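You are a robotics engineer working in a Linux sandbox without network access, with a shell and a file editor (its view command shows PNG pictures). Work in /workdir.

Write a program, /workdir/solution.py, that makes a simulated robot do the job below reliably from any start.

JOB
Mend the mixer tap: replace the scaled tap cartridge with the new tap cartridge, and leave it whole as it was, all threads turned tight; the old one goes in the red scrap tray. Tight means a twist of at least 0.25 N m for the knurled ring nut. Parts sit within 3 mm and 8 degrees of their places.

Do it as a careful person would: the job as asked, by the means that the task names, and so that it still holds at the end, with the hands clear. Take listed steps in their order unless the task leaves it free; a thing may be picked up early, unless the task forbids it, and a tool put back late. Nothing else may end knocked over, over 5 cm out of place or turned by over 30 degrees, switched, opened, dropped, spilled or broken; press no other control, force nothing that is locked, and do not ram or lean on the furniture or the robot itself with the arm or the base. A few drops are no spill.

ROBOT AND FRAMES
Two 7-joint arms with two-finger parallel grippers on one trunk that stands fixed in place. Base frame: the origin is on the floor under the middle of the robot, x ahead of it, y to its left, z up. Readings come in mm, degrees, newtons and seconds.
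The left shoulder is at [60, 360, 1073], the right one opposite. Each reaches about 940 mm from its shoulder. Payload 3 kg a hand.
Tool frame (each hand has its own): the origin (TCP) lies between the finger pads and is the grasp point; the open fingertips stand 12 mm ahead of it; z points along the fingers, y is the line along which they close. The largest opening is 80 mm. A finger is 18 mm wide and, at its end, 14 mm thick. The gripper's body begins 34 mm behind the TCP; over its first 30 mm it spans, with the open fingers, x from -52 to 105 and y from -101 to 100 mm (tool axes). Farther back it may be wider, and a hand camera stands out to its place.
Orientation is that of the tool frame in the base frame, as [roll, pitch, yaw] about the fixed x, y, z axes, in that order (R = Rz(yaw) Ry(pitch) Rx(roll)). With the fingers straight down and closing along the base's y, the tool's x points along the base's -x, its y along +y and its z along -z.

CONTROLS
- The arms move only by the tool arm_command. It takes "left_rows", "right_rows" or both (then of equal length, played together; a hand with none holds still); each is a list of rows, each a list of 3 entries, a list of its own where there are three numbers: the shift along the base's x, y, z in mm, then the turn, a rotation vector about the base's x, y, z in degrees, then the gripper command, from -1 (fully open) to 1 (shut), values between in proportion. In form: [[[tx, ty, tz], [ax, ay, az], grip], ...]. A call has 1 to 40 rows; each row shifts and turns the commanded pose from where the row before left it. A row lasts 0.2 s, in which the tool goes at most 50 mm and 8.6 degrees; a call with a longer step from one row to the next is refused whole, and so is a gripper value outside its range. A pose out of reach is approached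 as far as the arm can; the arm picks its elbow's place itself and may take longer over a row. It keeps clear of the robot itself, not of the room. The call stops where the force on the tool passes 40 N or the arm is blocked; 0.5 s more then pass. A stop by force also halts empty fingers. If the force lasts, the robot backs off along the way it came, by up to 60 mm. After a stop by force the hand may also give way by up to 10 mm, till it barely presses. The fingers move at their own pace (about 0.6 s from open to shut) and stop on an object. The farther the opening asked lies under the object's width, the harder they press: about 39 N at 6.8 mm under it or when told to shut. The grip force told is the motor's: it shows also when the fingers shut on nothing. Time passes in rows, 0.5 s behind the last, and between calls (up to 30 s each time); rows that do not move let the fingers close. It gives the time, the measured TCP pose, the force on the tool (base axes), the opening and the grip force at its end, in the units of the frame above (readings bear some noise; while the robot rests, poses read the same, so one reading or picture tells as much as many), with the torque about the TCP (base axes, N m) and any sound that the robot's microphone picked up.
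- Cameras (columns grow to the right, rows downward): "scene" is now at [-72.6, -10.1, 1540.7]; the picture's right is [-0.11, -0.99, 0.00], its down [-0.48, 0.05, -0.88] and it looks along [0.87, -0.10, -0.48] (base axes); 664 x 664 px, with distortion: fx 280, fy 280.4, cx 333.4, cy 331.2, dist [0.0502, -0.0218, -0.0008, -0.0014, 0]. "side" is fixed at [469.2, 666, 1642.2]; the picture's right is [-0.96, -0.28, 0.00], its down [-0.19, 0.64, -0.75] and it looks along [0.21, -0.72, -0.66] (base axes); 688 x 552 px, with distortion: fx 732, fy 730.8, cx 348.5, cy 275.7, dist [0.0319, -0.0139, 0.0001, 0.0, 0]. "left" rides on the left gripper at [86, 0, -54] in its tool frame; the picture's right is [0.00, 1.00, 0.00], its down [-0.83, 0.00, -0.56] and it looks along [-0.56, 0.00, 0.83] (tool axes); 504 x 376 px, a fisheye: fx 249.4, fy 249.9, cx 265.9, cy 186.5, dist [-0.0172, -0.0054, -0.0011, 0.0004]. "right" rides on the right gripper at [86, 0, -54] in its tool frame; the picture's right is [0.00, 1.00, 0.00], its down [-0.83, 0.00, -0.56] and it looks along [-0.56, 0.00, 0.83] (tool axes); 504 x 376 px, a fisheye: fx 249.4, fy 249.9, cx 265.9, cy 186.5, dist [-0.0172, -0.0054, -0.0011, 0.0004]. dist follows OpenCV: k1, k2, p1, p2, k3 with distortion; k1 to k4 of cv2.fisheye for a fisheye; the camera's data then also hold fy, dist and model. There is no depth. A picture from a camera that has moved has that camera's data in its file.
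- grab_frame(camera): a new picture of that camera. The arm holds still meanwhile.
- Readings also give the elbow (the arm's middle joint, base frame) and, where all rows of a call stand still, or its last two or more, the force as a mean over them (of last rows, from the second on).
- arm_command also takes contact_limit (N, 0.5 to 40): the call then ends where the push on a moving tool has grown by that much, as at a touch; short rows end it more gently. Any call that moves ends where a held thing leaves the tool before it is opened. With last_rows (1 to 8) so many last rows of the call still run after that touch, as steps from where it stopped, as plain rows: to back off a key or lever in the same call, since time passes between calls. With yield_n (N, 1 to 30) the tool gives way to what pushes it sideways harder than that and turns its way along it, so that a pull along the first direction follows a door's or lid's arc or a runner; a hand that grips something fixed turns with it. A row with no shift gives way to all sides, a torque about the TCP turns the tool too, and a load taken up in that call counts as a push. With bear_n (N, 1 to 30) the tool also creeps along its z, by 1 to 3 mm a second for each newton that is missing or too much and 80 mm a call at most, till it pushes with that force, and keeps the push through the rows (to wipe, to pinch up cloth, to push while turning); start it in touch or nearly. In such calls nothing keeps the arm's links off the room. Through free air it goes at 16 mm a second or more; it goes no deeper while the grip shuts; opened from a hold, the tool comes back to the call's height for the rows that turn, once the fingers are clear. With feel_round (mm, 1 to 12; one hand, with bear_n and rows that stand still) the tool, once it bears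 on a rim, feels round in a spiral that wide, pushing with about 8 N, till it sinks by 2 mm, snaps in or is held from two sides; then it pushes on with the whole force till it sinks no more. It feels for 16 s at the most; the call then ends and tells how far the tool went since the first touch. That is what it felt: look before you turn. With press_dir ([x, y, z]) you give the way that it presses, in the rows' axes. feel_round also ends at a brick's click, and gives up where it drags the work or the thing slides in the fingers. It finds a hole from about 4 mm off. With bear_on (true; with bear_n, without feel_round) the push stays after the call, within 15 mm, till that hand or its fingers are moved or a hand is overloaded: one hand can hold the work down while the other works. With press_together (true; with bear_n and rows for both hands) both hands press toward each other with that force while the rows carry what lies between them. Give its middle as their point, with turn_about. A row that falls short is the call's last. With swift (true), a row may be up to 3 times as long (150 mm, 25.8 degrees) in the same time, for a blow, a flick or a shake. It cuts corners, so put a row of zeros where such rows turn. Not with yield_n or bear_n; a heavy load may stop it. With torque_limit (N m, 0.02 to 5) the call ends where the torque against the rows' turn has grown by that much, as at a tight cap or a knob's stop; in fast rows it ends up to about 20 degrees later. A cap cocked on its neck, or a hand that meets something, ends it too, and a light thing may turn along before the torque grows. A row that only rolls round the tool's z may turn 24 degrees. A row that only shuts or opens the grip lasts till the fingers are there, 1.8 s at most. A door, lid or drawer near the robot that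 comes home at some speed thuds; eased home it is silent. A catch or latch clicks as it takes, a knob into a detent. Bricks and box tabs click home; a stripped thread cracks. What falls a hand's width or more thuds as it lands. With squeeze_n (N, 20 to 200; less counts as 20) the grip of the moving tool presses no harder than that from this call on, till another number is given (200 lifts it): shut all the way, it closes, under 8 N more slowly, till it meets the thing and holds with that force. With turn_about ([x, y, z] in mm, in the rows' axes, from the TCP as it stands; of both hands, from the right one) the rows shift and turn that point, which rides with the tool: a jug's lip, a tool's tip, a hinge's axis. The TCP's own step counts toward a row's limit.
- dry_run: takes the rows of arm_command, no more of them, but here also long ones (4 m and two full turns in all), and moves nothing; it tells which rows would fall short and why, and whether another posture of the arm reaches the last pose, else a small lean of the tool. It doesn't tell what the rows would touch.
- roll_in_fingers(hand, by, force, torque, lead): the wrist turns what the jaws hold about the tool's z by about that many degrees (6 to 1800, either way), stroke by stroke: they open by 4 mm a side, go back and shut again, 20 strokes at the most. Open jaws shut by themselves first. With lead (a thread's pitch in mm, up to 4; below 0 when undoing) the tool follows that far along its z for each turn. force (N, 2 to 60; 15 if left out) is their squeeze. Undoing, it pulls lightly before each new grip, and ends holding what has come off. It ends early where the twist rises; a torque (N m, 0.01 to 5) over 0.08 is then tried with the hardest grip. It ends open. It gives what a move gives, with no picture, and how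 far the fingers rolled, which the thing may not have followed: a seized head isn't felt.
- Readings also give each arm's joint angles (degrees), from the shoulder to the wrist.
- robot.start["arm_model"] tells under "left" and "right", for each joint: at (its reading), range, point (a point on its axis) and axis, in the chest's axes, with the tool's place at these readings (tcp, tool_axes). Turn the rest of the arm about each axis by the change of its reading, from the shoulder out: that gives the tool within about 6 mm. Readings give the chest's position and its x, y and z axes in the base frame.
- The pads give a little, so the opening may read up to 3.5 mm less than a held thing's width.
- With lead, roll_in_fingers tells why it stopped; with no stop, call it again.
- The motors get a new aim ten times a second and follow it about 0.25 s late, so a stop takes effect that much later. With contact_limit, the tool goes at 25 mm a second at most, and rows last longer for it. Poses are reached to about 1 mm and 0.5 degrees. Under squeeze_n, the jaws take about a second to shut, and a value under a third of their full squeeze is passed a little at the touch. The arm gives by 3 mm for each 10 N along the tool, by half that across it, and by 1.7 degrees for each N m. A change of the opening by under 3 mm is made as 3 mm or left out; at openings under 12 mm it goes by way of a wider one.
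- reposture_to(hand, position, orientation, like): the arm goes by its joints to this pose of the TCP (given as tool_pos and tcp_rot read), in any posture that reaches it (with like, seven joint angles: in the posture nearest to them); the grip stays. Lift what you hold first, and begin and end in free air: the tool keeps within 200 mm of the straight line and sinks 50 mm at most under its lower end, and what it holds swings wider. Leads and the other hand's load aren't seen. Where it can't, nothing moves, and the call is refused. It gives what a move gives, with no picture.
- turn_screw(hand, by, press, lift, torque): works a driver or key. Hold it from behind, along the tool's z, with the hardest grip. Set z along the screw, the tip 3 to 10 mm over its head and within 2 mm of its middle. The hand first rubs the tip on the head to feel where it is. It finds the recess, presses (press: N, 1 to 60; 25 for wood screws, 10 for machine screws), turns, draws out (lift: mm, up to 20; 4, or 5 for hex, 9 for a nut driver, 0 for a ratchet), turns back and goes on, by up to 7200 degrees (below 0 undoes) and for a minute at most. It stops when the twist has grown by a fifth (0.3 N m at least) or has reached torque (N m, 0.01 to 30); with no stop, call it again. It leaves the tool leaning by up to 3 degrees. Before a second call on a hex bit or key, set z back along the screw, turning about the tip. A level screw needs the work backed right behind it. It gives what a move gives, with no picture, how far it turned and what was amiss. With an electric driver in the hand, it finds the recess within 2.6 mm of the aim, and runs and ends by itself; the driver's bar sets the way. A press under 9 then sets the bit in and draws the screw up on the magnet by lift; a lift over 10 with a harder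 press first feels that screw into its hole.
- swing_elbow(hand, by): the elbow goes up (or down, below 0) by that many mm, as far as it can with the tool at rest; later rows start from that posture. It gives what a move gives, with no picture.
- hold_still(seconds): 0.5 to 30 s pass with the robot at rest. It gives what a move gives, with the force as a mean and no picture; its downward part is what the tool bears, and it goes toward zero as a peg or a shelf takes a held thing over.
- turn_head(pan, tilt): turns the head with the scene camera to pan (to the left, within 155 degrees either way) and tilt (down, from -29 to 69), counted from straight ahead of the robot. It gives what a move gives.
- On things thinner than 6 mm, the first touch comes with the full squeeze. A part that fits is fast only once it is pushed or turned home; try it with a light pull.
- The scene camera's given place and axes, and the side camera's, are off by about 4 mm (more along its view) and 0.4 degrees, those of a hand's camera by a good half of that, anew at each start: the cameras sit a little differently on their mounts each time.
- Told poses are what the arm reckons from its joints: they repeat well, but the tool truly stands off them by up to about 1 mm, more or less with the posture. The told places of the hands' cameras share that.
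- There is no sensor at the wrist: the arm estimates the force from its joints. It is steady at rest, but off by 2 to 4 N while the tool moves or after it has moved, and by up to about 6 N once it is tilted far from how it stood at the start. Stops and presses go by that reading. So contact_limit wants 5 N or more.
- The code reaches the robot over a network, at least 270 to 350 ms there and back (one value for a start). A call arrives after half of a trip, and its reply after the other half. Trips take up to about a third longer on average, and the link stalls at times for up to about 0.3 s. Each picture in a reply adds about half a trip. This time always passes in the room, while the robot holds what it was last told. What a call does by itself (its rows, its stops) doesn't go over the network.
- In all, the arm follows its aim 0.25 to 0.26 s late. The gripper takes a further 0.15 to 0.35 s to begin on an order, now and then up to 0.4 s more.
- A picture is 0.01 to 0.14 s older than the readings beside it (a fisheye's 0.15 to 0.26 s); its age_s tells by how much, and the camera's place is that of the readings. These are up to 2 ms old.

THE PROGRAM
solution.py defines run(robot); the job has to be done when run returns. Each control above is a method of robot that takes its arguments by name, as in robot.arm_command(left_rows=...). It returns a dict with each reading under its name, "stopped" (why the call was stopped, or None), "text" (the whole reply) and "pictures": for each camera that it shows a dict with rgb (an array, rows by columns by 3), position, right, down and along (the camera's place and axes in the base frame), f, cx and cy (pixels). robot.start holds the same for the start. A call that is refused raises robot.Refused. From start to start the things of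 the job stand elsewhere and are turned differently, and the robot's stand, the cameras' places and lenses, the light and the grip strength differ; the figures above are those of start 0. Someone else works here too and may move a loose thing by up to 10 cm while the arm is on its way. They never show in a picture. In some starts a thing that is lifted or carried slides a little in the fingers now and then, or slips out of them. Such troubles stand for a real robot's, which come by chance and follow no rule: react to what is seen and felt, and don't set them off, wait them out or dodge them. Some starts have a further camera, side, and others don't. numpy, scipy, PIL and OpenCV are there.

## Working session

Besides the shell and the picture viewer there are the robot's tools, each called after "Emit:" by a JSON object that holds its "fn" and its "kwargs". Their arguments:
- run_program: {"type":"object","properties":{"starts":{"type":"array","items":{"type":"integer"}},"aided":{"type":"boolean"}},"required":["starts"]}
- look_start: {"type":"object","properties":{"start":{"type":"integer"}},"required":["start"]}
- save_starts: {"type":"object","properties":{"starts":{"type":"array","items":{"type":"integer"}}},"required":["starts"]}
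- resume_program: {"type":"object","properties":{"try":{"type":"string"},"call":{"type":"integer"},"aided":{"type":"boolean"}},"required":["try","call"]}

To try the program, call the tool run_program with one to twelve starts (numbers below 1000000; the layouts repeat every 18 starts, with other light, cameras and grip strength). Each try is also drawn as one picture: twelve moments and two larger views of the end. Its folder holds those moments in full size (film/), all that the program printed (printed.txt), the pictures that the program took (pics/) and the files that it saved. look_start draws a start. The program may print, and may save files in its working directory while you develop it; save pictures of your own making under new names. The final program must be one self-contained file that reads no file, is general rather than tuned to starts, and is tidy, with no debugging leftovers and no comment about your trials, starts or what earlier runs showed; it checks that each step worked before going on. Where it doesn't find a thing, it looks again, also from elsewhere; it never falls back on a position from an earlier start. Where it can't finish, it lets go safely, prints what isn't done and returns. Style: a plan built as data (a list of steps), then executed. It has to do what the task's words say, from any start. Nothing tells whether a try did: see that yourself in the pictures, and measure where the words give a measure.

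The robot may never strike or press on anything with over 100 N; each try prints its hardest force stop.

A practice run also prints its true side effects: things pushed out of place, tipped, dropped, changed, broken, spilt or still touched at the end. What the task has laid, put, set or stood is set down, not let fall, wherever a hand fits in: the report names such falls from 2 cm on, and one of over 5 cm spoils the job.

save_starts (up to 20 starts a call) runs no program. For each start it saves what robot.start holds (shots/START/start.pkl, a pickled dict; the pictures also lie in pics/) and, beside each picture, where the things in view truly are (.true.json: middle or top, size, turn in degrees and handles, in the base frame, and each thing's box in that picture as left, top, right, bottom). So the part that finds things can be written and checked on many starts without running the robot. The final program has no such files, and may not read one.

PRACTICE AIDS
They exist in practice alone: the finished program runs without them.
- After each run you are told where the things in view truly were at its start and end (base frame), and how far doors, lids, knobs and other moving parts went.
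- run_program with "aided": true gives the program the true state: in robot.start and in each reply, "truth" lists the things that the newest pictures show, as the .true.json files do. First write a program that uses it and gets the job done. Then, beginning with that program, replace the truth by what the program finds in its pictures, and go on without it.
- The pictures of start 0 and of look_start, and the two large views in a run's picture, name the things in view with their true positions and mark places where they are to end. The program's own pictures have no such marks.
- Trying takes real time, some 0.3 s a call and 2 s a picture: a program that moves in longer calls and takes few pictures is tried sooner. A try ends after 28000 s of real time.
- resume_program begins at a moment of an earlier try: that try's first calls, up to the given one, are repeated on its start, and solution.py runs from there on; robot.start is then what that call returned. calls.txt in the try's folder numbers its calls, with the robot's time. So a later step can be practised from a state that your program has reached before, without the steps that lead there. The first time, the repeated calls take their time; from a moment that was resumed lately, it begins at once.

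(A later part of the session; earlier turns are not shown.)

View /workdir/runs/017_start3/film.png

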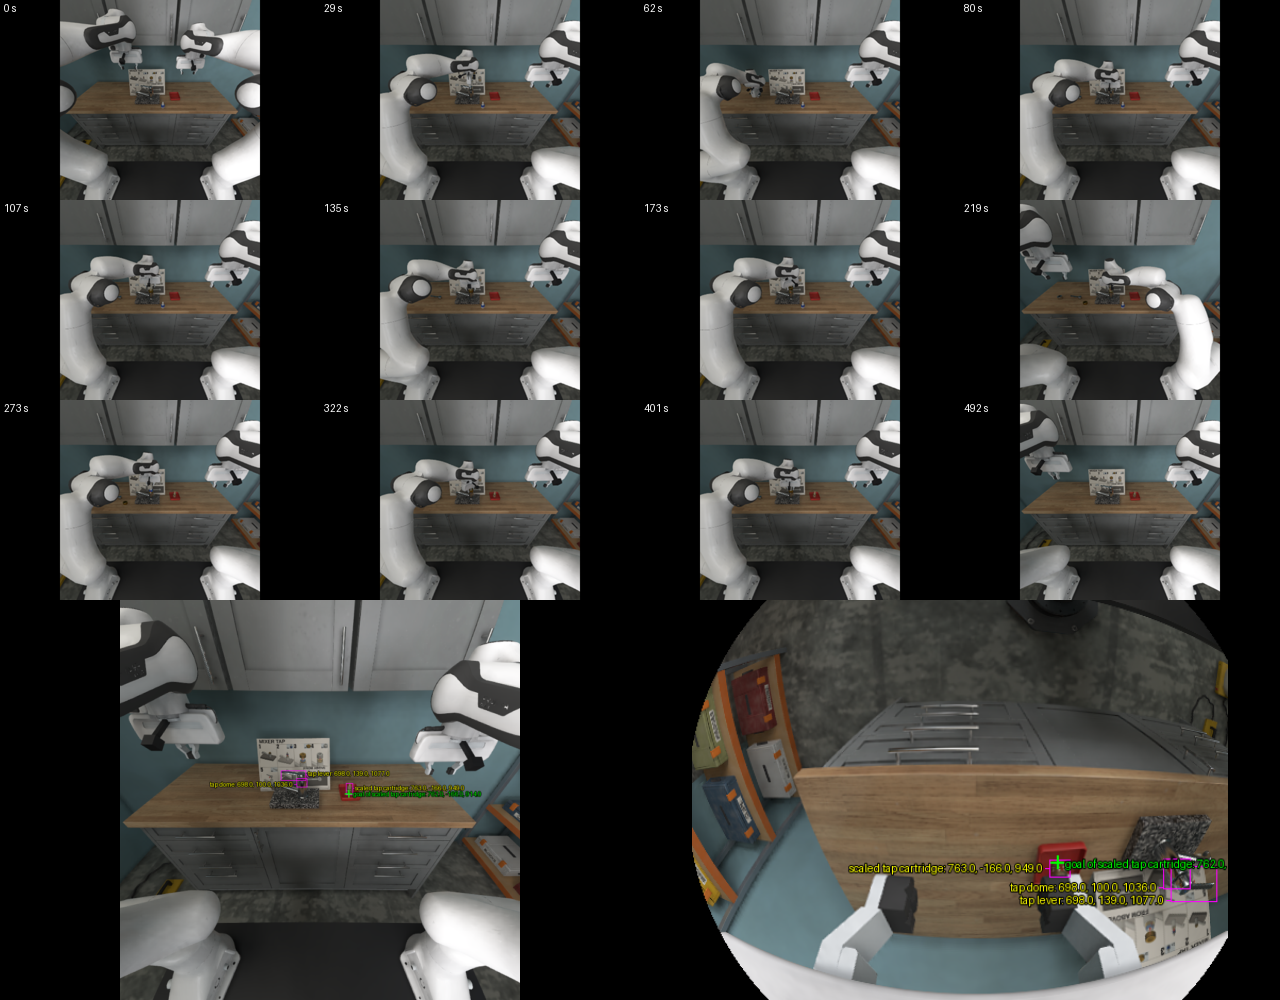

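```bash
cd /workdir/dev; ls; ls src; wc -l src/*; cat build.sh; cat src/00_head.py src/10_geometry.py src/15_shapes.py src/20_vision.py
```

```text
build.sh
calib.pkl
calib0.py
calib2.pkl
cam.py
core.py
debug.py
e1.py
e10.py
e11.py
e12.py
e13.py
e2.py
e3.py
e4.py
e5.py
e6.py
e7.py
e8.py
e9.py
lib.py
mont.py
pr.sh
src
sub.py
t1.py
t10.py
t11.py
t12.py
t13.py
t14.py
t2.py
t3.py
t4.py
t5.py
t6.py
t7.py
t8.py
t9.py
util.py
vplane.py
00_head.py
10_geometry.py
15_shapes.py
20_vision.py
25_things.py
30_arm.py
40_scene.py
50_planning.py
60_handling.py
70_job.py
   23 src/00_head.py
  260 src/10_geometry.py
   68 src/15_shapes.py
  315 src/20_vision.py
   73 src/25_things.py
  185 src/30_arm.py
  244 src/40_scene.py
  183 src/50_planning.py
  207 src/60_handling.py
  279 src/70_job.py
 1837 total
#!/bin/bash
# build.sh [extra files...]: core.py = the sources; ../solution.py = core + extras
cd /workdir/dev; cat src/*.py > core.py; cat core.py "$@" > ../solution.py
"""Mend a mixer tap: swap its scaled cartridge for the new one.

The job is the list PLAN at the end of this file. Things are found by fitting their shapes to the
hand cameras' pictures; each step checks its result by touch or by sight before the next begins.
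Lengths are in mm, angles in degrees, and a pose is a 4 x 4 matrix in the base frame.
"""
import contextlib
import functools
import itertools
from dataclasses import dataclass

import cv2
import numpy as np
from scipy.spatial.transform import Rotation


class GiveUp(Exception):
    """The job cannot go on."""


class Setback(Exception):
    """An attempt went wrong; looking again and starting it afresh may help."""


# ---------------------------------------------------------------------------------------------
# Poses and solids
# ---------------------------------------------------------------------------------------------

EYE = np.eye(4)
UP = np.array([0.0, 0.0, 1.0])


def shift(x=0.0, y=0.0, z=0.0):
    """The pose, or array of poses, that shifts by x, y, z."""
    vector = np.stack(np.broadcast_arrays(x, y, z), -1)
    poses = np.tile(EYE, vector.shape[:-1] + (1, 1))
    poses[..., :3, 3] = vector
    return poses


def turn(x=0.0, y=0.0, z=0.0):
    """The pose, or array of poses, that turns by the rotation vector x, y, z."""
    vector = np.stack(np.broadcast_arrays(x, y, z), -1).astype(float)
    poses = np.tile(EYE, vector.shape[:-1] + (1, 1))
    matrices = Rotation.from_rotvec(vector.reshape(-1, 3), degrees=True).as_matrix()
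    poses[..., :3, :3] = matrices.reshape(vector.shape[:-1] + (3, 3))
    return poses


DOWN = turn(y=180)


def pose_from(position, axes):
    """The pose with the given position and x, y and z axes."""
    pose = shift(*position)
    pose[:3, :3] = Rotation.from_matrix(np.transpose(axes)).as_matrix()
    return pose


def invert(poses):
    return np.linalg.inv(poses)


def rotate(poses, vectors):
    return vectors @ np.swapaxes(poses[..., :3, :3], -1, -2)


def place(poses, points):
    return rotate(poses, points) + poses[..., None, :3, 3]


def origin(poses):
    return poses[..., :3, 3]


def moved_to(poses, points):
    """The same orientations at other places."""
    return shift(*np.moveaxis(points - origin(poses), -1, 0)) @ poses


def norm(vectors):
    return np.linalg.norm(vectors, axis=-1)


def unit(vectors):
    return vectors / (norm(vectors)[..., None] + 1e-12)


def wrap(angle):
    return (angle + 180) % 360 - 180


def heading(vectors):
    return np.degrees(np.arctan2(vectors[..., 1], vectors[..., 0]))


def angle_between(first, second):
    return np.degrees(np.arccos(np.clip((unit(first) * unit(second)).sum(-1), -1, 1)))


def swing(first, second):
    """The shortest rotation vector that takes one direction to the other."""
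    return unit(np.cross(first, second) + [1e-6, 0, 0]) * angle_between(first, second)


def turn_between(first, second):
    """The rotation vector, in base axes, that takes one orientation to the other."""
    change = second[..., :3, :3] @ np.swapaxes(first[..., :3, :3], -1, -2)
    vectors = Rotation.from_matrix(change.reshape(-1, 3, 3)).as_rotvec(degrees=True)
    return vectors.reshape(change.shape[:-1])


def grid(*axes):
    """All combinations of the values along the axes, as one flat array for each axis."""
    return [values.ravel() for values in np.meshgrid(*axes, indexing="ij")]


def midpoints(length, step):
    """The middles of equal pieces of about one step, as fractions of a length."""
    count = max(1, round(length / step))
    return (np.arange(count) + 0.5) / count


def line_samples(start, end, step):
    """Points along a line, each with the piece of line that it stands for."""
    along = midpoints(norm(end - start), step)[:, None]
    return start + along * (end - start), np.tile((end - start) / len(along), (len(along), 1))


class Lathe:
    """A solid of revolution about z.

    The profile runs anticlockwise through corners (radius, height, material of the next face).
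    """
    CELL, BORDER = 0.25, 12.0

    def __init__(self, *profile, at=EYE):
        self.at = at
        corners = np.array([corner[:2] for corner in profile], float)
        self.faces = [(start, end, corner[2]) for start, end, corner
                      in zip(corners, np.roll(corners, -1, 0), profile) if start[0] + end[0] > 0]
        self.rims = corners[corners[:, 0] > 0]
        self.low = np.array([0.0, corners[:, 1].min() - self.BORDER])
        self.high = corners.max(0) + self.BORDER
        cells = np.ceil((self.high - self.low) / self.CELL).astype(int) + 1
        inside = np.zeros(cells[::-1], np.uint8)
        cv2.fillPoly(inside, [np.round((corners - self.low) / self.CELL).astype(np.int32)], 1)
        self.table = self.CELL * (cv2.distanceTransform(1 - inside, cv2.DIST_L2, 5)
                                  - cv2.distanceTransform(inside, cv2.DIST_L2, 5))

    def distance(self, points):
        radius, height = np.hypot(points[..., 0], points[..., 1]), points[..., 2]
        near_radius = np.minimum(radius, self.high[0])
        near_height = np.clip(height, self.low[1], self.high[1])
        near = self.table[((near_height - self.low[1]) / self.CELL + 0.5).astype(int),
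                          (near_radius / self.CELL + 0.5).astype(int)]
        return near + np.hypot(radius - near_radius, height - near_height)

    @staticmethod
    def ring(radius, height, step):
        angles = 2 * np.pi * midpoints(2 * np.pi * radius, min(step, radius))
        outward = np.stack([np.cos(angles), np.sin(angles), 0 * angles], -1)
        return radius * outward + height * UP, outward, 2 * np.pi * radius / len(angles)

    def patches(self, step):
        """Points on the surface, their normals scaled by area, and their material."""
        for start, end, material in self.faces:
            along = midpoints(norm(end - start), step)
            wide, tall = (end - start) / len(along)
            for fraction in along:
                points, outward, arc = self.ring(*(start + fraction * (end - start)), step)
                yield points, arc * (tall * outward - wide * UP), material

    def edges(self, eye, step):
        """Points on the rims and on the outline as seen from an eye, with their directions."""
        for radius, height in self.rims:
            points, outward, arc = self.ring(radius, height, step)
            yield points, arc * np.cross(UP, outward)
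        for start, end, _ in self.faces:
            wide, tall = end - start
            if tall > 2:
                cosine = (start[0] + wide / tall * (eye[2] - start[1])) / (norm(eye[:2]) + 1e-9)
                for side in (-1, 1) if abs(cosine) < 1 else ():
                    angle = np.arctan2(eye[1], eye[0]) + side * np.arccos(cosine)
                    plane = np.array([[np.cos(angle), np.sin(angle), 0], UP])
                    yield line_samples(start @ plane, end @ plane, step)


class Box:
    """A cuboid given by its spans along x, y and z."""

    def __init__(self, x, y, z, material, at=EYE):
        spans = np.array([x, y, z], float)
        self.half = np.ptp(spans, axis=1) / 2
        self.at = at @ shift(*spans.mean(1))
        self.material = material

    def distance(self, points):
        x, y, z = (np.abs(points[..., axis]) - self.half[axis] for axis in range(3))
        outside = np.sqrt(np.maximum(x, 0) ** 2 + np.maximum(y, 0) ** 2 + np.maximum(z, 0) ** 2)
        return outside + np.minimum(np.maximum(np.maximum(x, y), z), 0)

    def patches(self, step):
        for axis, sign in itertools.product(range(3), (-1, 1)):
            spans = [(2 * midpoints(2 * half, step) - 1) * half for half in self.half]
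            spans[axis] = [sign * self.half[axis]]
            points = np.stack(grid(*spans), -1)
            area = 4 * self.half.prod() / self.half[axis] / len(points)
            yield points, np.tile(sign * area * EYE[axis, :3], (len(points), 1)), self.material

    def edges(self, eye, step):
        for axis, first, second in itertools.product(range(3), (-1, 1), (-1, 1)):
            start, end = (np.roll([sign, first, second], axis) * self.half for sign in (-1, 1))
            yield line_samples(start, end, step)


def rod(start, end, radius, material):
    """A cylinder between two points of the x-z plane."""
    (x, z), length = start, np.hypot(*np.subtract(end, start))
    lean = np.degrees(np.arctan2(*np.subtract(end, start)))
    return Lathe((0, 0, material), (radius, 0, material), (radius, length, material),
                 (0, length, material), at=shift(x, 0, z) @ turn(y=lean))


class Shape:
    """A union of solids, with its surface sampled about one step apart."""

    def __init__(self, *solids, step=2.5):
        self.solids, self.step = solids, step
        self.into = [invert(solid.at) for solid in solids]
        patches = [(place(solid.at, points), rotate(solid.at, areas), [material] * len(points))
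                   for solid in solids for points, areas, material in solid.patches(step)]
        points, areas, materials = (np.concatenate(column) for column in zip(*patches))
        bare = self.distance(points + 0.6 * unit(areas)) > 0
        self.points, self.areas, self.materials = points[bare], areas[bare], materials[bare]
        sizes = norm(self.areas)
        shares = {name: sizes[self.materials == name].sum() / sizes.sum() for name in set(self.materials)}
        self.rarity = np.array([min(shares[name] ** -0.5, 6) for name in self.materials])
        self.skin = np.concatenate([self.points, self.edges(1e4 * UP)[0]])
        self.middle = (self.skin.min(0) + self.skin.max(0)) / 2
        self.radius = norm(self.skin - self.middle).max()

    def distance(self, points):
        return np.min([solid.distance(rotate(into, points) + origin(into))
                       for solid, into in zip(self.solids, self.into)], axis=0)

    def edges(self, eye):
        found = [(place(solid.at, points), rotate(solid.at, pieces))
                 for solid, into in zip(self.solids, self.into)
                 for points, pieces in solid.edges(rotate(into, eye) + origin(into), self.step)]
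        return tuple(np.concatenate(column) for column in zip(*found))


@dataclass(eq=False)
class Body:
    """A shape at a pose."""
    shape: Shape
    pose: np.ndarray

    @property
    def middle(self):
        return place(self.pose, self.shape.middle)[0]

    def distance(self, points):
        return self.shape.distance(place(invert(self.pose), points))

    def hides(self, points, eye):
        """Which of the points this body hides from an eye."""
        rays = unit(eye - points)
        nearest = ((self.middle - points) * rays).sum(-1)
        travel = np.maximum(nearest - self.shape.radius, 0) + 1.2
        limit = np.minimum(nearest + self.shape.radius, norm(eye - points))
        hidden = np.zeros(len(points), bool)
        live = np.flatnonzero(norm(points + nearest[:, None] * rays - self.middle) < self.shape.radius)
        into = invert(self.pose)
        points, rays = place(into, points), rotate(into, rays)
        while len(live := live[travel[live] < limit[live]]):
            gaps = self.shape.distance(points[live] + travel[live, None] * rays[live])
            hidden[live] = gaps < -0.3
            travel[live] += np.maximum(gaps, 1.2)
            live = live[gaps >= -0.3]
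        return hidden


# ---------------------------------------------------------------------------------------------
# What the things look like. A part's frame lies in the middle of its underside; on the tap its
# x points along the spout. The tap's frame lies on its axis, at the level of the worktop.
# ---------------------------------------------------------------------------------------------

SLAB_TOP = 34.0
TAP_TOP = 166.0         # the top of a seated cartridge's stem
NUT_TRAVEL = 4.5        # how far the nut goes along its thread
SLAB = Shape(Box((-90, 170), (-75, 75), (0, SLAB_TOP - 1), "granite"), step=7)
TAP = Shape(
    Lathe((0, 33, "chrome"), (28.5, 33, "chrome"), (28.5, 36, "chrome"), (25, 37, "chrome"),
          (25, 109, "chrome"), (20, 109, "brass"), (20, 125, "brass"), (18, 125, "chrome"),
          (18, 96, "chrome"), (0, 96, "chrome")),
    rod((20, 72), (150, 104), 9.5, "chrome"),
    rod((150, 104), (156, 74), 9.5, "chrome"), step=4)
WHOLE_TAP = Shape(*SLAB.solids, *TAP.solids, rod((0, 109), (0, 174), 23, "chrome"),
                  rod((0, 166), (99, 184), 7, "chrome"), step=7)
TRAY = Shape(
    Box((-55, 55), (-70, 70), (0, 4), "red"),
    *(Box((side * 52, side * 55), (-70, 70), (0, 25), "red") for side in (-1, 1)),
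    *(Box((-55, 55), (side * 67, side * 70), (0, 25), "red") for side in (-1, 1)), step=6)
LEAFLET = Shape(Box((0, 2), (-210, 210), (0, 305), "paper", at=turn(y=30)), step=14)

LEVER = Shape(
    Lathe((0, 0, "chrome"), (21.5, 0, "chrome"), (21.5, 24, "chrome"), (18.5, 27, "chrome"),
          (0, 27, "chrome")),
    Box((-4.5, 4.5), (-4.5, 4.5), (-0.2, 1), "chrome"),
    Box((0, 84.3), (-8.3, 8.3), (-3, 3), "chrome", at=shift(16, 0, 22) @ turn(y=-10)),
    *(Lathe((0, 26, colour), (2.7, 26, colour), (2.7, 27.8, colour), (0, 27.8, colour), at=shift(y=y))
      for colour, y in (("red", 4.5), ("blue", -4.5))))
DOME = Shape(Lathe((24.2, 0, "chrome"), (25.7, 0, "chrome"), (24.7, 31.2, "chrome"),
                   (13, 34.3, "chrome"), (13, 32.8, "chrome"), (23.2, 29.8, "chrome")))
NUT = Shape(Lathe((20.3, 0, "brass"), (23.4, 0, "brass"), (23.4, 20.4, "brass"),
                  (12.2, 21, "brass"), (12.2, 17.5, "brass"), (20.3, 17.5, "brass")))
NEW_CARTRIDGE = Shape(
    Lathe((0, 0, "white"), (17.5, 0, "white"), (17.5, 9, "blue"), (17.5, 34, "blue"),
          (11.9, 34, "white"), (11.9, 47, "white"), (0, 47, "white")),
    Box((-4.5, 4.5), (-4.5, 4.5), (47, 70), "white"),
    Box((-2, 2), (17, 19.5), (18, 32), "red"))
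OLD_CARTRIDGE = Shape(Lathe(*((*corner, "beige") for corner in (
    (0, 0), (17.5, 0), (17.5, 34), (11.9, 34), (11.9, 47), (5.3, 47), (5.3, 70), (0, 70)))))

FINGERTIP = 12.0


@functools.cache
def hand_shape(opening):
    """The gripper, in the tool frame."""
    fingers = [Box((-wide, wide), (side * (opening / 2 + inner), side * (opening / 2 + outer)), z, "hand")
< truncated lines 400-435 >
...en(MATERIALS)
DOUBT = 0.05


def blur(image, sigma):
    return cv2.GaussianBlur(image, (0, 0), sigma)


def ramp(values, low, high):
    return np.clip((values - low) / (high - low), 0, 1)


def sample(image, columns, rows):
    """The image's values at places between its pixels; zero outside it."""
    flat = [np.asarray(axis, np.float32).reshape(-1, axis.shape[-1]) for axis in (columns, rows)]
    return cv2.remap(image, *flat, cv2.INTER_LINEAR).reshape(columns.shape + image.shape[2:])


def whiten(image, sigma):
    """The image's detail at one scale, with even contrast."""
    detail = blur(image, sigma) - blur(image, 3 * sigma)
    return detail / np.sqrt(blur(detail ** 2, 5 * sigma) + 0.03 ** 2)


class View:
    """A hand camera's picture, with the camera's pose and the hand that shows in it."""

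    def __init__(self, picture, hand, correction=EYE):
        self.rgb = np.asarray(picture["rgb"], np.float32)
        self.lens = picture["f"], picture["fy"], picture["cx"], picture["cy"]
        self.distortion = picture["dist"]
        self.told = pose_from(picture["position"], [picture[axis] for axis in ("right", "down", "along")])
        self.pose = self.told @ correction
        self.hand = hand
        self.lit = cv2.erode(np.uint8(blur(self.rgb.max(-1), 1.5) > 9), np.ones((5, 5), np.uint8)) > 0
        self.light = np.log(self.rgb.mean(-1) + 8)

    @property
    def eye(self):
        return origin(self.pose)

    def bend(self, angle):
        """How far from the middle of the picture the fisheye puts a ray."""
        k1, k2, k3, k4 = self.distortion
        square = angle * angle
        return angle * (1 + square * (k1 + square * (k2 + square * (k3 + square * k4))))

    def pixels(self, points):
        """Columns and rows of points given in the camera's frame."""
        x, y, z = (points[..., axis].astype(np.float32) for axis in range(3))
        off_axis = np.sqrt(x * x + y * y) + 1e-6
        scale = self.bend(np.minimum(np.arctan2(off_axis, z), 1.6)) / off_axis
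        fx, fy, cx, cy = self.lens
        return fx * scale * x + cx, fy * scale * y + cy

    def project(self, points):
        into = invert(self.pose)
        return self.pixels(rotate(into, points) + origin(into))

    def ground(self, height):
        """Where each pixel's ray meets a level plane."""
        fx, fy, cx, cy = self.lens
        rows, columns = np.indices(self.light.shape)
        x, y = (columns - cx) / fx, (rows - cy) / fy
        radius = np.hypot(x, y) + 1e-9
        angles = np.linspace(0, 1.6, 200)
        angle = np.interp(radius, self.bend(angles), angles)
        scale = np.sin(angle) / radius
        rays = rotate(self.pose, np.stack([x * scale, y * scale, np.cos(angle)], -1))
        return self.eye + rays * ((height - self.eye[2]) / np.minimum(rays[..., 2:], -1e-3))

    def like(self):
        """How much each pixel looks like each material, from 0 to 1."""
        logs = np.log(blur(self.rgb, 0.8) + 8)
        chroma = logs[..., [0, 2]] - logs[..., [1]]
        counts = np.histogram2d(*chroma[self.lit].T, 200, [(-1, 1)] * 2)[0]
        counts = blur(counts, 2)
        both = counts * np.roll(counts, np.round(np.multiply(GREY, -100)).astype(int), (0, 1)) ** 0.5
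        wood = (np.array(np.unravel_index(both.argmax(), both.shape)) + 0.5) / 100 - 1
        is_wood = self.lit & (norm(chroma - wood) < 0.06)
        chroma -= np.median(chroma[is_wood], axis=0)
        brightness = logs[..., 1] - np.median(logs[..., 1][is_wood])
        noise = (1.2 * np.exp(-logs[..., 1])) ** 2
        like = {name: np.max([np.exp(-((chroma[..., 0] - red) ** 2 + (chroma[..., 1] - blue) ** 2)
                                     / (2 * (spread ** 2 + noise))) for red, blue, spread in blobs], 0)
                for name, blobs in COLOURS.items()}
        clipped, glare = ramp(self.rgb[..., 0], 244, 253), ramp(self.rgb.min(-1), 215, 235)
        wood, grey = np.maximum(like["wood"], clipped - glare), np.maximum(like["grey"], glare)
        speckle = blur(np.minimum(np.abs(self.light - blur(self.light, 2.5)), 0.15), 3.0)
        like.update(
            wood=wood, grey=grey, sky=np.maximum(grey, 0.1), chrome=np.maximum(grey, wood),
            granite=grey * ramp(speckle, 0.035, 0.07) * ramp(blur(brightness, 4), 0.2, -0.1),
            paper=grey * ramp(blur(brightness, 2), -0.7, -0.1),
            white=grey * ramp(brightness, -1.2, -0.5), beige=np.maximum(like["beige"], 0.3 * grey))
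        return like

    def edge_layers(self):
        """The strength of edges, times the cosine and the sine of twice their normal's angle."""
        logs = np.log(blur(self.rgb, 0.7) + 12)
        mean = logs.mean(-1, keepdims=True)
        channels = np.dstack([mean, 2 * (logs - mean)])
        gx, gy = (cv2.Sobel(channels, cv2.CV_32F, dx, 1 - dx, scale=1 / 8) for dx in (1, 0))
        xx, yy, xy = (gx * gx).sum(-1), (gy * gy).sum(-1), (gx * gy).sum(-1)
        scale = self.lit / np.sqrt((xx + yy + 1e-9) * (blur(xx + yy, 3.5) + 0.035 ** 2))
        return [(xx - yy) * scale, 2 * xy * scale]

    def footprints(self, body, slack):
        """Yields each material of a body with the pixels that it may cover."""
        points = place(body.pose, body.shape.points)
        sizes = self.lens[0] * (0.72 * body.shape.step + slack) / norm(points - self.eye) + 1
        discs = np.stack([*self.project(points), sizes], -1).round().astype(int)
        for material in set(body.shape.materials):
            mask = np.zeros(self.light.shape, np.uint8)
            for column, row, size in discs[body.shape.materials == material].tolist():
                cv2.circle(mask, (column, row), size, 1, -1)
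            yield material, mask


class Evidence:
    """For each pixel of a view, how much better each material explains it than what is known."""

    def __init__(self, view, known=(), beyond=0.0, granite=None, slack=1.5):
        self.view, self.occluders = view, [view.hand, *known]
        like = view.like
        usual = dict(like, granite=like["grey"] * (1 if granite is None else granite), paper=1, hand=1)
        explained = np.maximum(like["wood"], beyond)
        for body in self.occluders:
            for material, mask in view.footprints(body, slack):
                explained = np.maximum(explained, mask * usual[material])
        layers = [np.log((like[name] + DOUBT) / (explained + DOUBT)) * view.lit for name in MATERIALS]
        self.layers = np.float32(layers + view.edge_layers())
        self.blurred = {}

    def lookup(self, layer, columns, rows, sigma):
        """The values of the layers, blurred by sigma pixels."""
        sigma = round(2 ** (round(2 * np.log2(max(sigma, 0.4))) / 2), 2)
        if sigma not in self.blurred:
            layers = np.stack([blur(image, sigma) for image in self.layers])
            layers[EDGE_LAYER:] *= np.hypot(1, sigma / 1.5) ** 0.7
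            layers[:, [0, -1]] = 0
            self.blurred[sigma] = layers.reshape(-1, layers.shape[-1])
        height = self.layers.shape[1]
        return sample(self.blurred[sigma], columns, np.clip(rows, 0, height - 1) + height * layer)


class Template:
    """The patches and edges of a body that a view should show, to score poses close to the body's."""

    def __init__(self, body, evidence, thinning=1, occluders=None):
        self.evidence, view, shape = evidence, evidence.view, body.shape
        eye = place(invert(body.pose), view.eye)[0]
        facing = (shape.areas * unit(eye - shape.points)).sum(-1)
        patches = np.flatnonzero(facing > 0)[::thinning]
        points, pieces = (column[::thinning] for column in shape.edges(eye))
        world = place(body.pose, np.concatenate([shape.points[patches], points]))
        seen = np.ones(len(world), bool)
        for other in [body, *(evidence.occluders if occluders is None else occluders)]:
            seen[seen] = ~other.hides(world[seen], view.eye)
        patches, in_sight = patches[seen[:len(patches)]], seen[len(patches):]
        points, pieces = points[in_sight], pieces[in_sight]

        normals, rays = unit(shape.areas[patches]), unit(eye - shape.points[patches])
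        mirrored = rotate(body.pose, 2 * (normals * rays).sum(-1, keepdims=True) * normals - rays)
        materials = shape.materials[patches]
        materials = np.where((materials == "chrome") & (mirrored[:, 2] > 0.1), "sky", materials)
        areas = (facing * shape.rarity)[patches] * thinning / 100

        ends = [np.array(view.project(place(body.pose, points + side * pieces))) for side in (-0.5, 0.5)]
        twice = 2 * np.arctan2(*(ends[1] - ends[0])[::-1])
        lengths = norm(np.cross(pieces, unit(eye - points))) * thinning / 10

        self.points = np.concatenate([shape.points[patches], points, points])
        self.layer = np.float32([MATERIALS.index(name) for name in materials]
                                + [EDGE_LAYER] * len(points) + [EDGE_LAYER + 1] * len(points))
        self.weights = np.concatenate([areas, -lengths * np.cos(twice), -lengths * np.sin(twice)])
        self.outline = lengths.sum()
        self.ideal = 2 * areas[materials != "chrome"].sum() + 0.8 * self.outline
        self.middle, self.range = shape.middle, norm(eye - shape.middle)
        self.pixels_per_mm = view.lens[0] / self.range

    def score(self, poses, sigma, camera=None, first_layer=0):
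        """How well each pose matches, with the picture blurred by sigma mm."""
        if not len(self.points):
            return np.zeros(len(poses))
        view = self.evidence.view
        poses = invert(view.pose if camera is None else camera) @ poses
        columns, rows = view.pixels(place(poses, self.points))
        values = self.evidence.lookup(self.layer, columns, rows, sigma * self.pixels_per_mm)
        nearness = self.range / norm(place(poses, self.middle)[:, 0])
        return (values @ (self.weights * (self.layer >= first_layer)) - 0.2 * self.outline) * nearness ** 2


def maximise(score, spread, rounds=10, count=120):
    """The parameters near zero that score best, by sampling with a shrinking spread."""
    random = np.random.default_rng(0)
    spread = np.asarray(spread, float)
    free = spread > 0
    mean, covariance = np.zeros(free.sum()), np.diag(spread[free] ** 2)
    weights = np.log(count // 6 + 1) - np.log(np.arange(1, count // 6 + 1))
    weights /= weights.sum()
    trials = np.zeros((count, len(spread)))
    for _ in range(rounds):
        steps = random.standard_normal((count, len(mean))) @ np.linalg.cholesky(covariance).T
        steps[0] = 0
        trials[:, free] = mean + steps
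        best = steps[np.argsort(-score(trials))[:len(weights)]]
        mean = mean + weights @ best
        covariance = 0.3 * covariance + 0.7 * (best.T * weights) @ best
    trials[0, free] = mean
    return trials[0]


@dataclass
class Fit:
    """A body as found in pictures; the quality is its score as a share of a clear sighting's."""
    body: Body
    score: float
    quality: float


def rate(body, evidences, sigma=0.6):
    templates = [Template(body, evidence) for evidence in evidences]
    score, edges, ideal, outline = np.sum(
        [(template.score(body.pose[None], sigma)[0], template.score(body.pose[None], sigma, None, EDGE_LAYER)[0],
          template.ideal, template.outline) for template in templates], axis=0)
    return Fit(body, score, min(score / (ideal + 5), edges / (0.55 * outline + 1)))


def refine(body, evidences, spread, sigmas=(1.5, 0.6), axes=EYE, stiffness=0.0):
    """Fits a body's pose.

    The spread tells how far it may be off: three shifts and three turns along the axes, and its
    spin about its own axis. The stiffness is the price of using all of that.
    """
    spread = np.asarray(spread, float)
    pivot = moved_to(axes, body.middle)

    def poses(steps):
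        change = pivot @ shift(*steps.T[:3]) @ turn(*steps.T[3:6]) @ invert(pivot)
        return change @ body.pose @ turn(z=steps.T[6])

    def score(trials):
        steps = found + trials
        price = stiffness * ((steps / (spread + 1e-9)) ** 2).sum(-1)
        return sum(template.score(poses(steps), sigma) for template in templates) - price

    found = np.zeros(7)
    for stage, sigma in enumerate(sigmas):
        thinning = 1 if sigma < 0.4 * body.shape.step else 3
        templates = [Template(Body(body.shape, poses(found)), evidence, thinning) for evidence in evidences]
        found = found + maximise(score, spread * 0.4 ** stage, rounds=4 + np.count_nonzero(spread))
    return rate(Body(body.shape, poses(found)), evidences, sigmas[-1])


def calibrate(evidences, bodies):
    """Fits the camera's mounting error and the tap's pose to several views of the tap.

    Outlines pin the tap down, and the slab's speckle has to lie alike in all the views.
    Returns the camera's correction and the tap's pose.
    """
    spread = np.array([2.5, 2.5, 2.5, 0.25, 0.25, 0.25, 5, 5, 1.5])
    views, tap = [evidence.view for evidence in evidences], bodies[0].pose
    mounts = [invert(tap) @ body.pose for body in bodies]
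    x, y = grid(np.arange(-80, 165, 3.5), np.arange(-68, 70, 3.5))
    specks = np.stack([x, y, 0 * x + SLAB_TOP], -1)

    def unpack(steps):
        return shift(*steps.T[:3]) @ turn(*steps.T[3:6]), tap @ shift(*steps.T[6:8]) @ turn(z=steps.T[8])

    def score(trials):
        steps = found + trials
        corrections, taps = unpack(steps)
        cameras = [view.told @ corrections for view in views]
        outlines = sum(template.score(taps @ mount, sigma, camera)
                       for camera, row in zip(cameras, templates) for template, mount in zip(row, mounts))
        looks = [sample(speckle, *view.pixels(place(invert(camera) @ taps, specks))) * seen
                 for view, camera, speckle, seen in zip(views, cameras, speckles, in_sight)]
        agreement = sum((one * other).sum(-1) for one, other in itertools.combinations(looks, 2))
        return outlines + agreement / 12 - 3 * ((steps / spread) ** 2).sum(-1)

    found = np.zeros(len(spread))
    for stage, sigma in enumerate((3.0, 1.5, 0.7)):
        correction, pose = unpack(found)
        placed = [Body(body.shape, pose @ mount) for body, mount in zip(bodies, mounts)]
        for view in views:
            view.pose = view.told @ correction
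        templates = [[Template(body, evidence, 2, [evidence.view.hand, *placed]) for body in placed]
                     for evidence in evidences]
        speckles = [whiten(view.light, sigma * row[0].pixels_per_mm) for view, row in zip(views, templates)]
        in_sight = [~np.any([body.hides(place(pose, specks), view.eye) for body in [view.hand, *placed]], 0)
                    for view in views]
        found = found + maximise(score, spread * 0.6 * 0.4 ** stage, rounds=16, count=100)
    correction, pose = unpack(found)
    for view in views:
        view.pose = view.told @ correction
    return correction, pose
```

```bash
cd /workdir/dev; cat src/25_things.py src/30_arm.py
```

```text
# ---------------------------------------------------------------------------------------------
# The things of the job
# ---------------------------------------------------------------------------------------------

LOST, GLIMPSED, LOOSE, HELD, ON_TAP = "lost", "glimpsed", "loose", "held", "on the tap"
UPRIGHT, LYING, OVERTURNED, UNSTEADY = range(4)


@dataclass(eq=False)
class Thing(Body):
    """Something on the worktop, and what is known of its whereabouts."""
    name: str
    colour: str                         # the material that gives it away in a picture
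    rests: tuple = ((0, 0, 1),)         # which of its own directions may point up when it lies still
    keyed: bool = True                  # whether its spin about its own axis shows
    state: str = LOST

    def orientations(self):
        """The ways in which it may lie on a level surface."""
        for up in self.rests:
            for yaw in range(0, 360, 20) if self.keyed or abs(up[2]) < 0.9 else [0]:
                yield turn(z=yaw) @ turn(*swing(np.array(up), UP))


@dataclass(eq=False)
class Part(Thing):
    """A part of the tap. Heights count from its underside."""
    seat: float = 0.0                   # height of its underside on the tap
    mouth: float = 0.0                  # how far above its seat it first meets the tap
    holds: tuple = ()                   # (height, width) of grips across it, the usual one first
    spin: float = -90.0                 # the hand's yaw in the usual grip
    leeway: float = 180.0               # how far from that the yaw may be
    crown: tuple = ()                   # (height, opening) at which fingertips press on its top
    length: float = 0.0                 # width of a grip along its axis
    wall: float = 0.0                   # how far off the axis such a grip lies
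    rolls: bool = True                  # whether it lies alike on all of its sides
    settles: float = 30.0               # the tilt from which it still falls back upright

    def usual_grasp(self, offset=0.0):
        """The hand's pose in the part's frame, from straight above."""
        return shift(z=self.holds[0][0]) @ turn(z=self.spin + offset) @ DOWN

    def stance(self, poses):
        """How it would come to rest if let go at these poses."""
        up = poses[..., 2, :3]
        if self.rolls:
            up = np.stack([norm(up[..., :2]), 0 * up[..., 0], up[..., 2]], -1)
        stances = np.where(angle_between(up, UP) <= self.settles, UPRIGHT, UNSTEADY)
        for rest in self.rests[1:]:
            stances[angle_between(up, np.array(rest)) <= 11] = (LYING, UPRIGHT, OVERTURNED)[round(rest[2])]
        return stances


def things_of_the_job():
    ring = dict(rests=((0, 0, 1), (1, 0, 0), (0, 0, -1)), keyed=False, wall=15)
    plug = dict(rests=((0, 0, 1), (1, 0, 0)), seat=96, mouth=29, holds=((50.5, 23.8), (20, 35)),
                crown=(70, 0), length=70, settles=10)
    things = [
        Thing(LEAFLET, EYE, "leaflet", "paper"),
        Thing(TRAY, EYE, "tray", "red"),
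        Part(NEW_CARTRIDGE, EYE, "new cartridge", "blue", **plug),
        Part(OLD_CARTRIDGE, EYE, "scaled cartridge", "beige", **plug, keyed=False),
        Part(NUT, EYE, "ring nut", "brass", **ring, seat=113.5, mouth=15, crown=(21, 29), length=21,
             holds=((16.5, 47), (10, 47), (3, 47))),
        Part(DOME, EYE, "dome", "sky", **ring, seat=109, mouth=26, crown=(33.8, 30), length=34,
             holds=((25, 51.5), (16, 51.5), (8, 51.5))),
        Part(LEVER, EYE, "lever", "sky", seat=147, mouth=19, crown=(27, 0), length=27, wall=8,
             holds=((19, 43), (7, 43)), spin=180, leeway=0, rolls=False, settles=38,
             rests=((0, 0, 1), (-0.41, 0, 0.91), (-0.13, 1, 0), (-0.13, -1, 0), (0.11, 0, -1))),
    ]
    return {thing.name: thing for thing in things}


# ---------------------------------------------------------------------------------------------
# The arms
# ---------------------------------------------------------------------------------------------

class Chain:
    """An arm's kinematics, from the model that the robot tells."""
    LEVERAGE = 200.0        # mm of error that count as much as a radian
    STRETCHED = 27.0        # the elbow's angle at full reach

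    def __init__(self, start, side):
        model = start["arm_model"][side]
        chest = pose_from(start["chest position"], start["chest axes"])
        self.home = np.array(model["at"])
        self.low, self.high = np.transpose(model["range"])
        self.low[3] = self.STRETCHED
        self.points = place(chest, np.array(model["point"]))
        self.axes = unit(rotate(chest, np.array(model["axis"])))
        self.tool = chest @ pose_from(model["tcp"], model["tool_axes"])
        self.shoulder = self.points[0]
        self.roll_sign = np.sign(self.axes[6] @ self.tool[:3, 2])

    def forward(self, joints):
        """The tool's poses, and a point and the direction of each joint's axis."""
        frames, points, axes = np.tile(EYE, (len(joints), 1, 1)), [], []
        for point, axis, angles in zip(self.points, self.axes, (joints - self.home).T):
            points.append(rotate(frames, point) + origin(frames))
            axes.append(rotate(frames, axis))
            frames = frames @ shift(*point) @ turn(*np.outer(axis, angles)) @ shift(*-point)
        return frames @ self.tool, np.stack(points, 1), np.stack(axes, 1)

    def solve(self, poses):
        """Easy joint angles for each pose, whether they reach it, and the points of the joints."""
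        joints = np.tile(self.home, (len(poses), 1))
        bearings = heading(origin(poses) - self.shoulder) - heading(origin(self.tool) - self.shoulder)
        joints[:, 0] += self.axes[0, 2] * wrap(bearings)
        for left in range(18, 0, -1):
            tools, points, axes = self.forward(joints)
            errors = np.hstack([origin(poses) - origin(tools),
                                self.LEVERAGE * np.radians(turn_between(tools, poses))])
            columns = np.dstack([np.cross(axes, origin(tools)[:, None] - points), self.LEVERAGE * axes])
            rows = np.swapaxes(columns, 1, 2)
            ease = np.radians(joints * [-0.2, 0, -0.3, 0, -0.1, 0, 0])[..., None] * (left > 4)
            steps = ease + columns @ np.linalg.solve(rows @ columns + 150 * np.eye(6),
                                                     errors[..., None] - rows @ ease)
            joints += np.clip(np.degrees(steps[..., 0]), -30, 30)
            joints[:, :6] = np.clip(joints[:, :6], self.low[:6], self.high[:6])
        joints[:, 6] = self.low[6] + (joints[:, 6] - self.low[6]) % 360
        return joints, norm(errors) < 3, points

    def strain(self, joints):
        """A cost that grows toward the ends of the joints' ranges."""
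        room = np.minimum(joints - self.low, self.high - joints) * [1, 1, 1, 1, 0.7, 1, 0.6]
        return np.where(room.min(-1) < 10, np.inf, 15 * (ramp(room, 40, 10) ** 2).sum(-1))


class Arm:
    """One arm: its latest readings, its moves, its camera and what it holds."""

    def __init__(self, robot, side, readings):
        self.robot, self.side, self.readings = robot, side, readings
        self.chain = Chain(robot.start, side)
        self.grip = 1 - self.opening / 40
        self.correction = EYE
        self.load, self.grasp, self.width = None, EYE, 0.0
        self.first_view = self.view(robot.start)
        self.camera = origin(invert(self.pose) @ self.first_view.told)
        self.rest = moved_to(self.pose, self.chain.shoulder * [1, 1, 0] + [330, 0, self.pose[2, 3]])

    @property
    def pose(self):
        pose = shift(*self.readings[self.side + "_tool_pos"])
        pose[:3, :3] = Rotation.from_euler("xyz", self.readings[self.side + "_tcp_rot"], True).as_matrix()
        return pose

    @property
    def retired(self):
        return bool(norm(origin(self.pose - self.rest)) < 10)

    @property
    def opening(self):
        return self.readings[self.side + "_opening"]

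    @property
    def joints(self):
        return np.array(self.readings[self.side + "_joint angles"])

    @property
    def twist(self):
        """The torque on the tool about the vertical."""
        return self.readings[self.side + "_ft_torque"][2]

    def view(self, reply=None):
        reply = reply or self.robot.grab_frame(camera=self.side)
        hand = Body(hand_shape(round(self.opening)), self.pose)
        return View(reply["pictures"][self.side], hand, self.correction)

    @property
    def skin(self):
        """Points on the hand and its load, in the tool frame."""
        if not self.load:
            return hand_points(80)
        return np.concatenate([hand_points(self.opening), place(invert(self.grasp), self.load.shape.skin)])

    def play(self, steps, **options):
        """Plays rows of (shift, turn); returns whether a limit among the options ended them."""
        rows = [[step[:3], step[3:], float(self.grip)] for step in np.array(steps, float).tolist()]
        for first in range(0, len(rows), 40):
            reply = self.robot.arm_command(**{self.side + "_rows": rows[first:first + 40]}, **options)
            self.readings.update(reply)
            stopped = reply["stopped"] or ""
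            if self.load:
                self.mind_load("left the tool" in stopped)
            if stopped and not options:
                raise Setback(f"the {self.side} arm was {stopped}")
            if stopped:
                return True
        return False

    def mind_load(self, left_the_tool):
        part = self.load
        part.pose = self.pose @ invert(self.grasp)
        if left_the_tool or abs(self.opening - self.width) > 4:
            self.readings.update(self.robot.hold_still(seconds=1.0))
            self.width = self.opening
            if self.opening < 4:
                self.load, part.state = None, LOST
            raise Setback(f"the {part.name} slipped")

    def follow(self, poses, pace, **options):
        """Goes straight from pose to pose, by so many mm a row."""
        steps = []
        for start, goal in itertools.pairwise([self.pose, *poses]):
            step = np.concatenate([origin(goal) - origin(start), turn_between(start, goal)])
            count = max(1, int(np.ceil(max(norm(step[:3]) / pace, norm(step[3:]) / 8.3))))
            steps += [step / count] * count
        return self.play(steps, **options)

    def misses(self, goal):
        """By how many mm or degrees the tool is off a pose."""
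        return max(norm(origin(goal - self.pose)), norm(turn_between(self.pose, goal)))

    def settle(self, goal, tolerance=0.7):
        """Closes the last gap to a pose."""
        for _ in range(3):
            if self.misses(goal) < tolerance:
                return
            self.follow([goal, goal], pace=8)
        if self.misses(goal) > tolerance + 2:
            raise Setback(f"the {self.side} arm fell short")

    def creep(self, goal, limit=7):
        """Goes slowly; returns whether it met something."""
        return self.follow([goal], pace=4, contact_limit=limit)

    def bear(self, force, yaws=(0,) * 6, **options):
        """Presses along the fingers, while turning by the yaws, one for each row."""
        self.play([[0, 0, 0, 0, 0, yaw] for yaw in yaws], bear_n=force, **options)

    def roll(self, angle, pace=20, rise=0.0, **options):
        """Turns about the tool's own axis; clockwise, as seen from the wrist."""
        count = int(abs(angle) / pace) + 1
        return self.play([np.array([0, 0, rise, *self.pose[:3, 2] * angle]) / count] * count, **options)

    def room_to_roll(self, way):
        """The angle by which the wrist can easily roll on: clockwise for way 1, back for way -1."""
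        end = (self.chain.high[6] - 44) if way * self.chain.roll_sign > 0 else (self.chain.low[6] + 44)
        return (end - self.joints[6]) * self.chain.roll_sign

    def jaws(self, opening, now=True):
        """Sets the opening, now or along with the next move."""
        self.grip = 1 - min(opening, 80) / 40
        if now:
            self.play(np.zeros((1, 6)))

    def hold(self, part, grasp):
        """Takes note that the jaws hold a part; of the planned grasp, only their own line is sure."""
        x, _, z = origin(invert(part.pose @ grasp) @ self.pose)
        self.load, self.width, self.grasp, part.state = part, self.opening, grasp @ shift(x, 0, z), HELD

    def release(self, state, clearance=14):
        part, self.load = self.load, None
        part.state = state
        self.jaws(self.opening + clearance)
```

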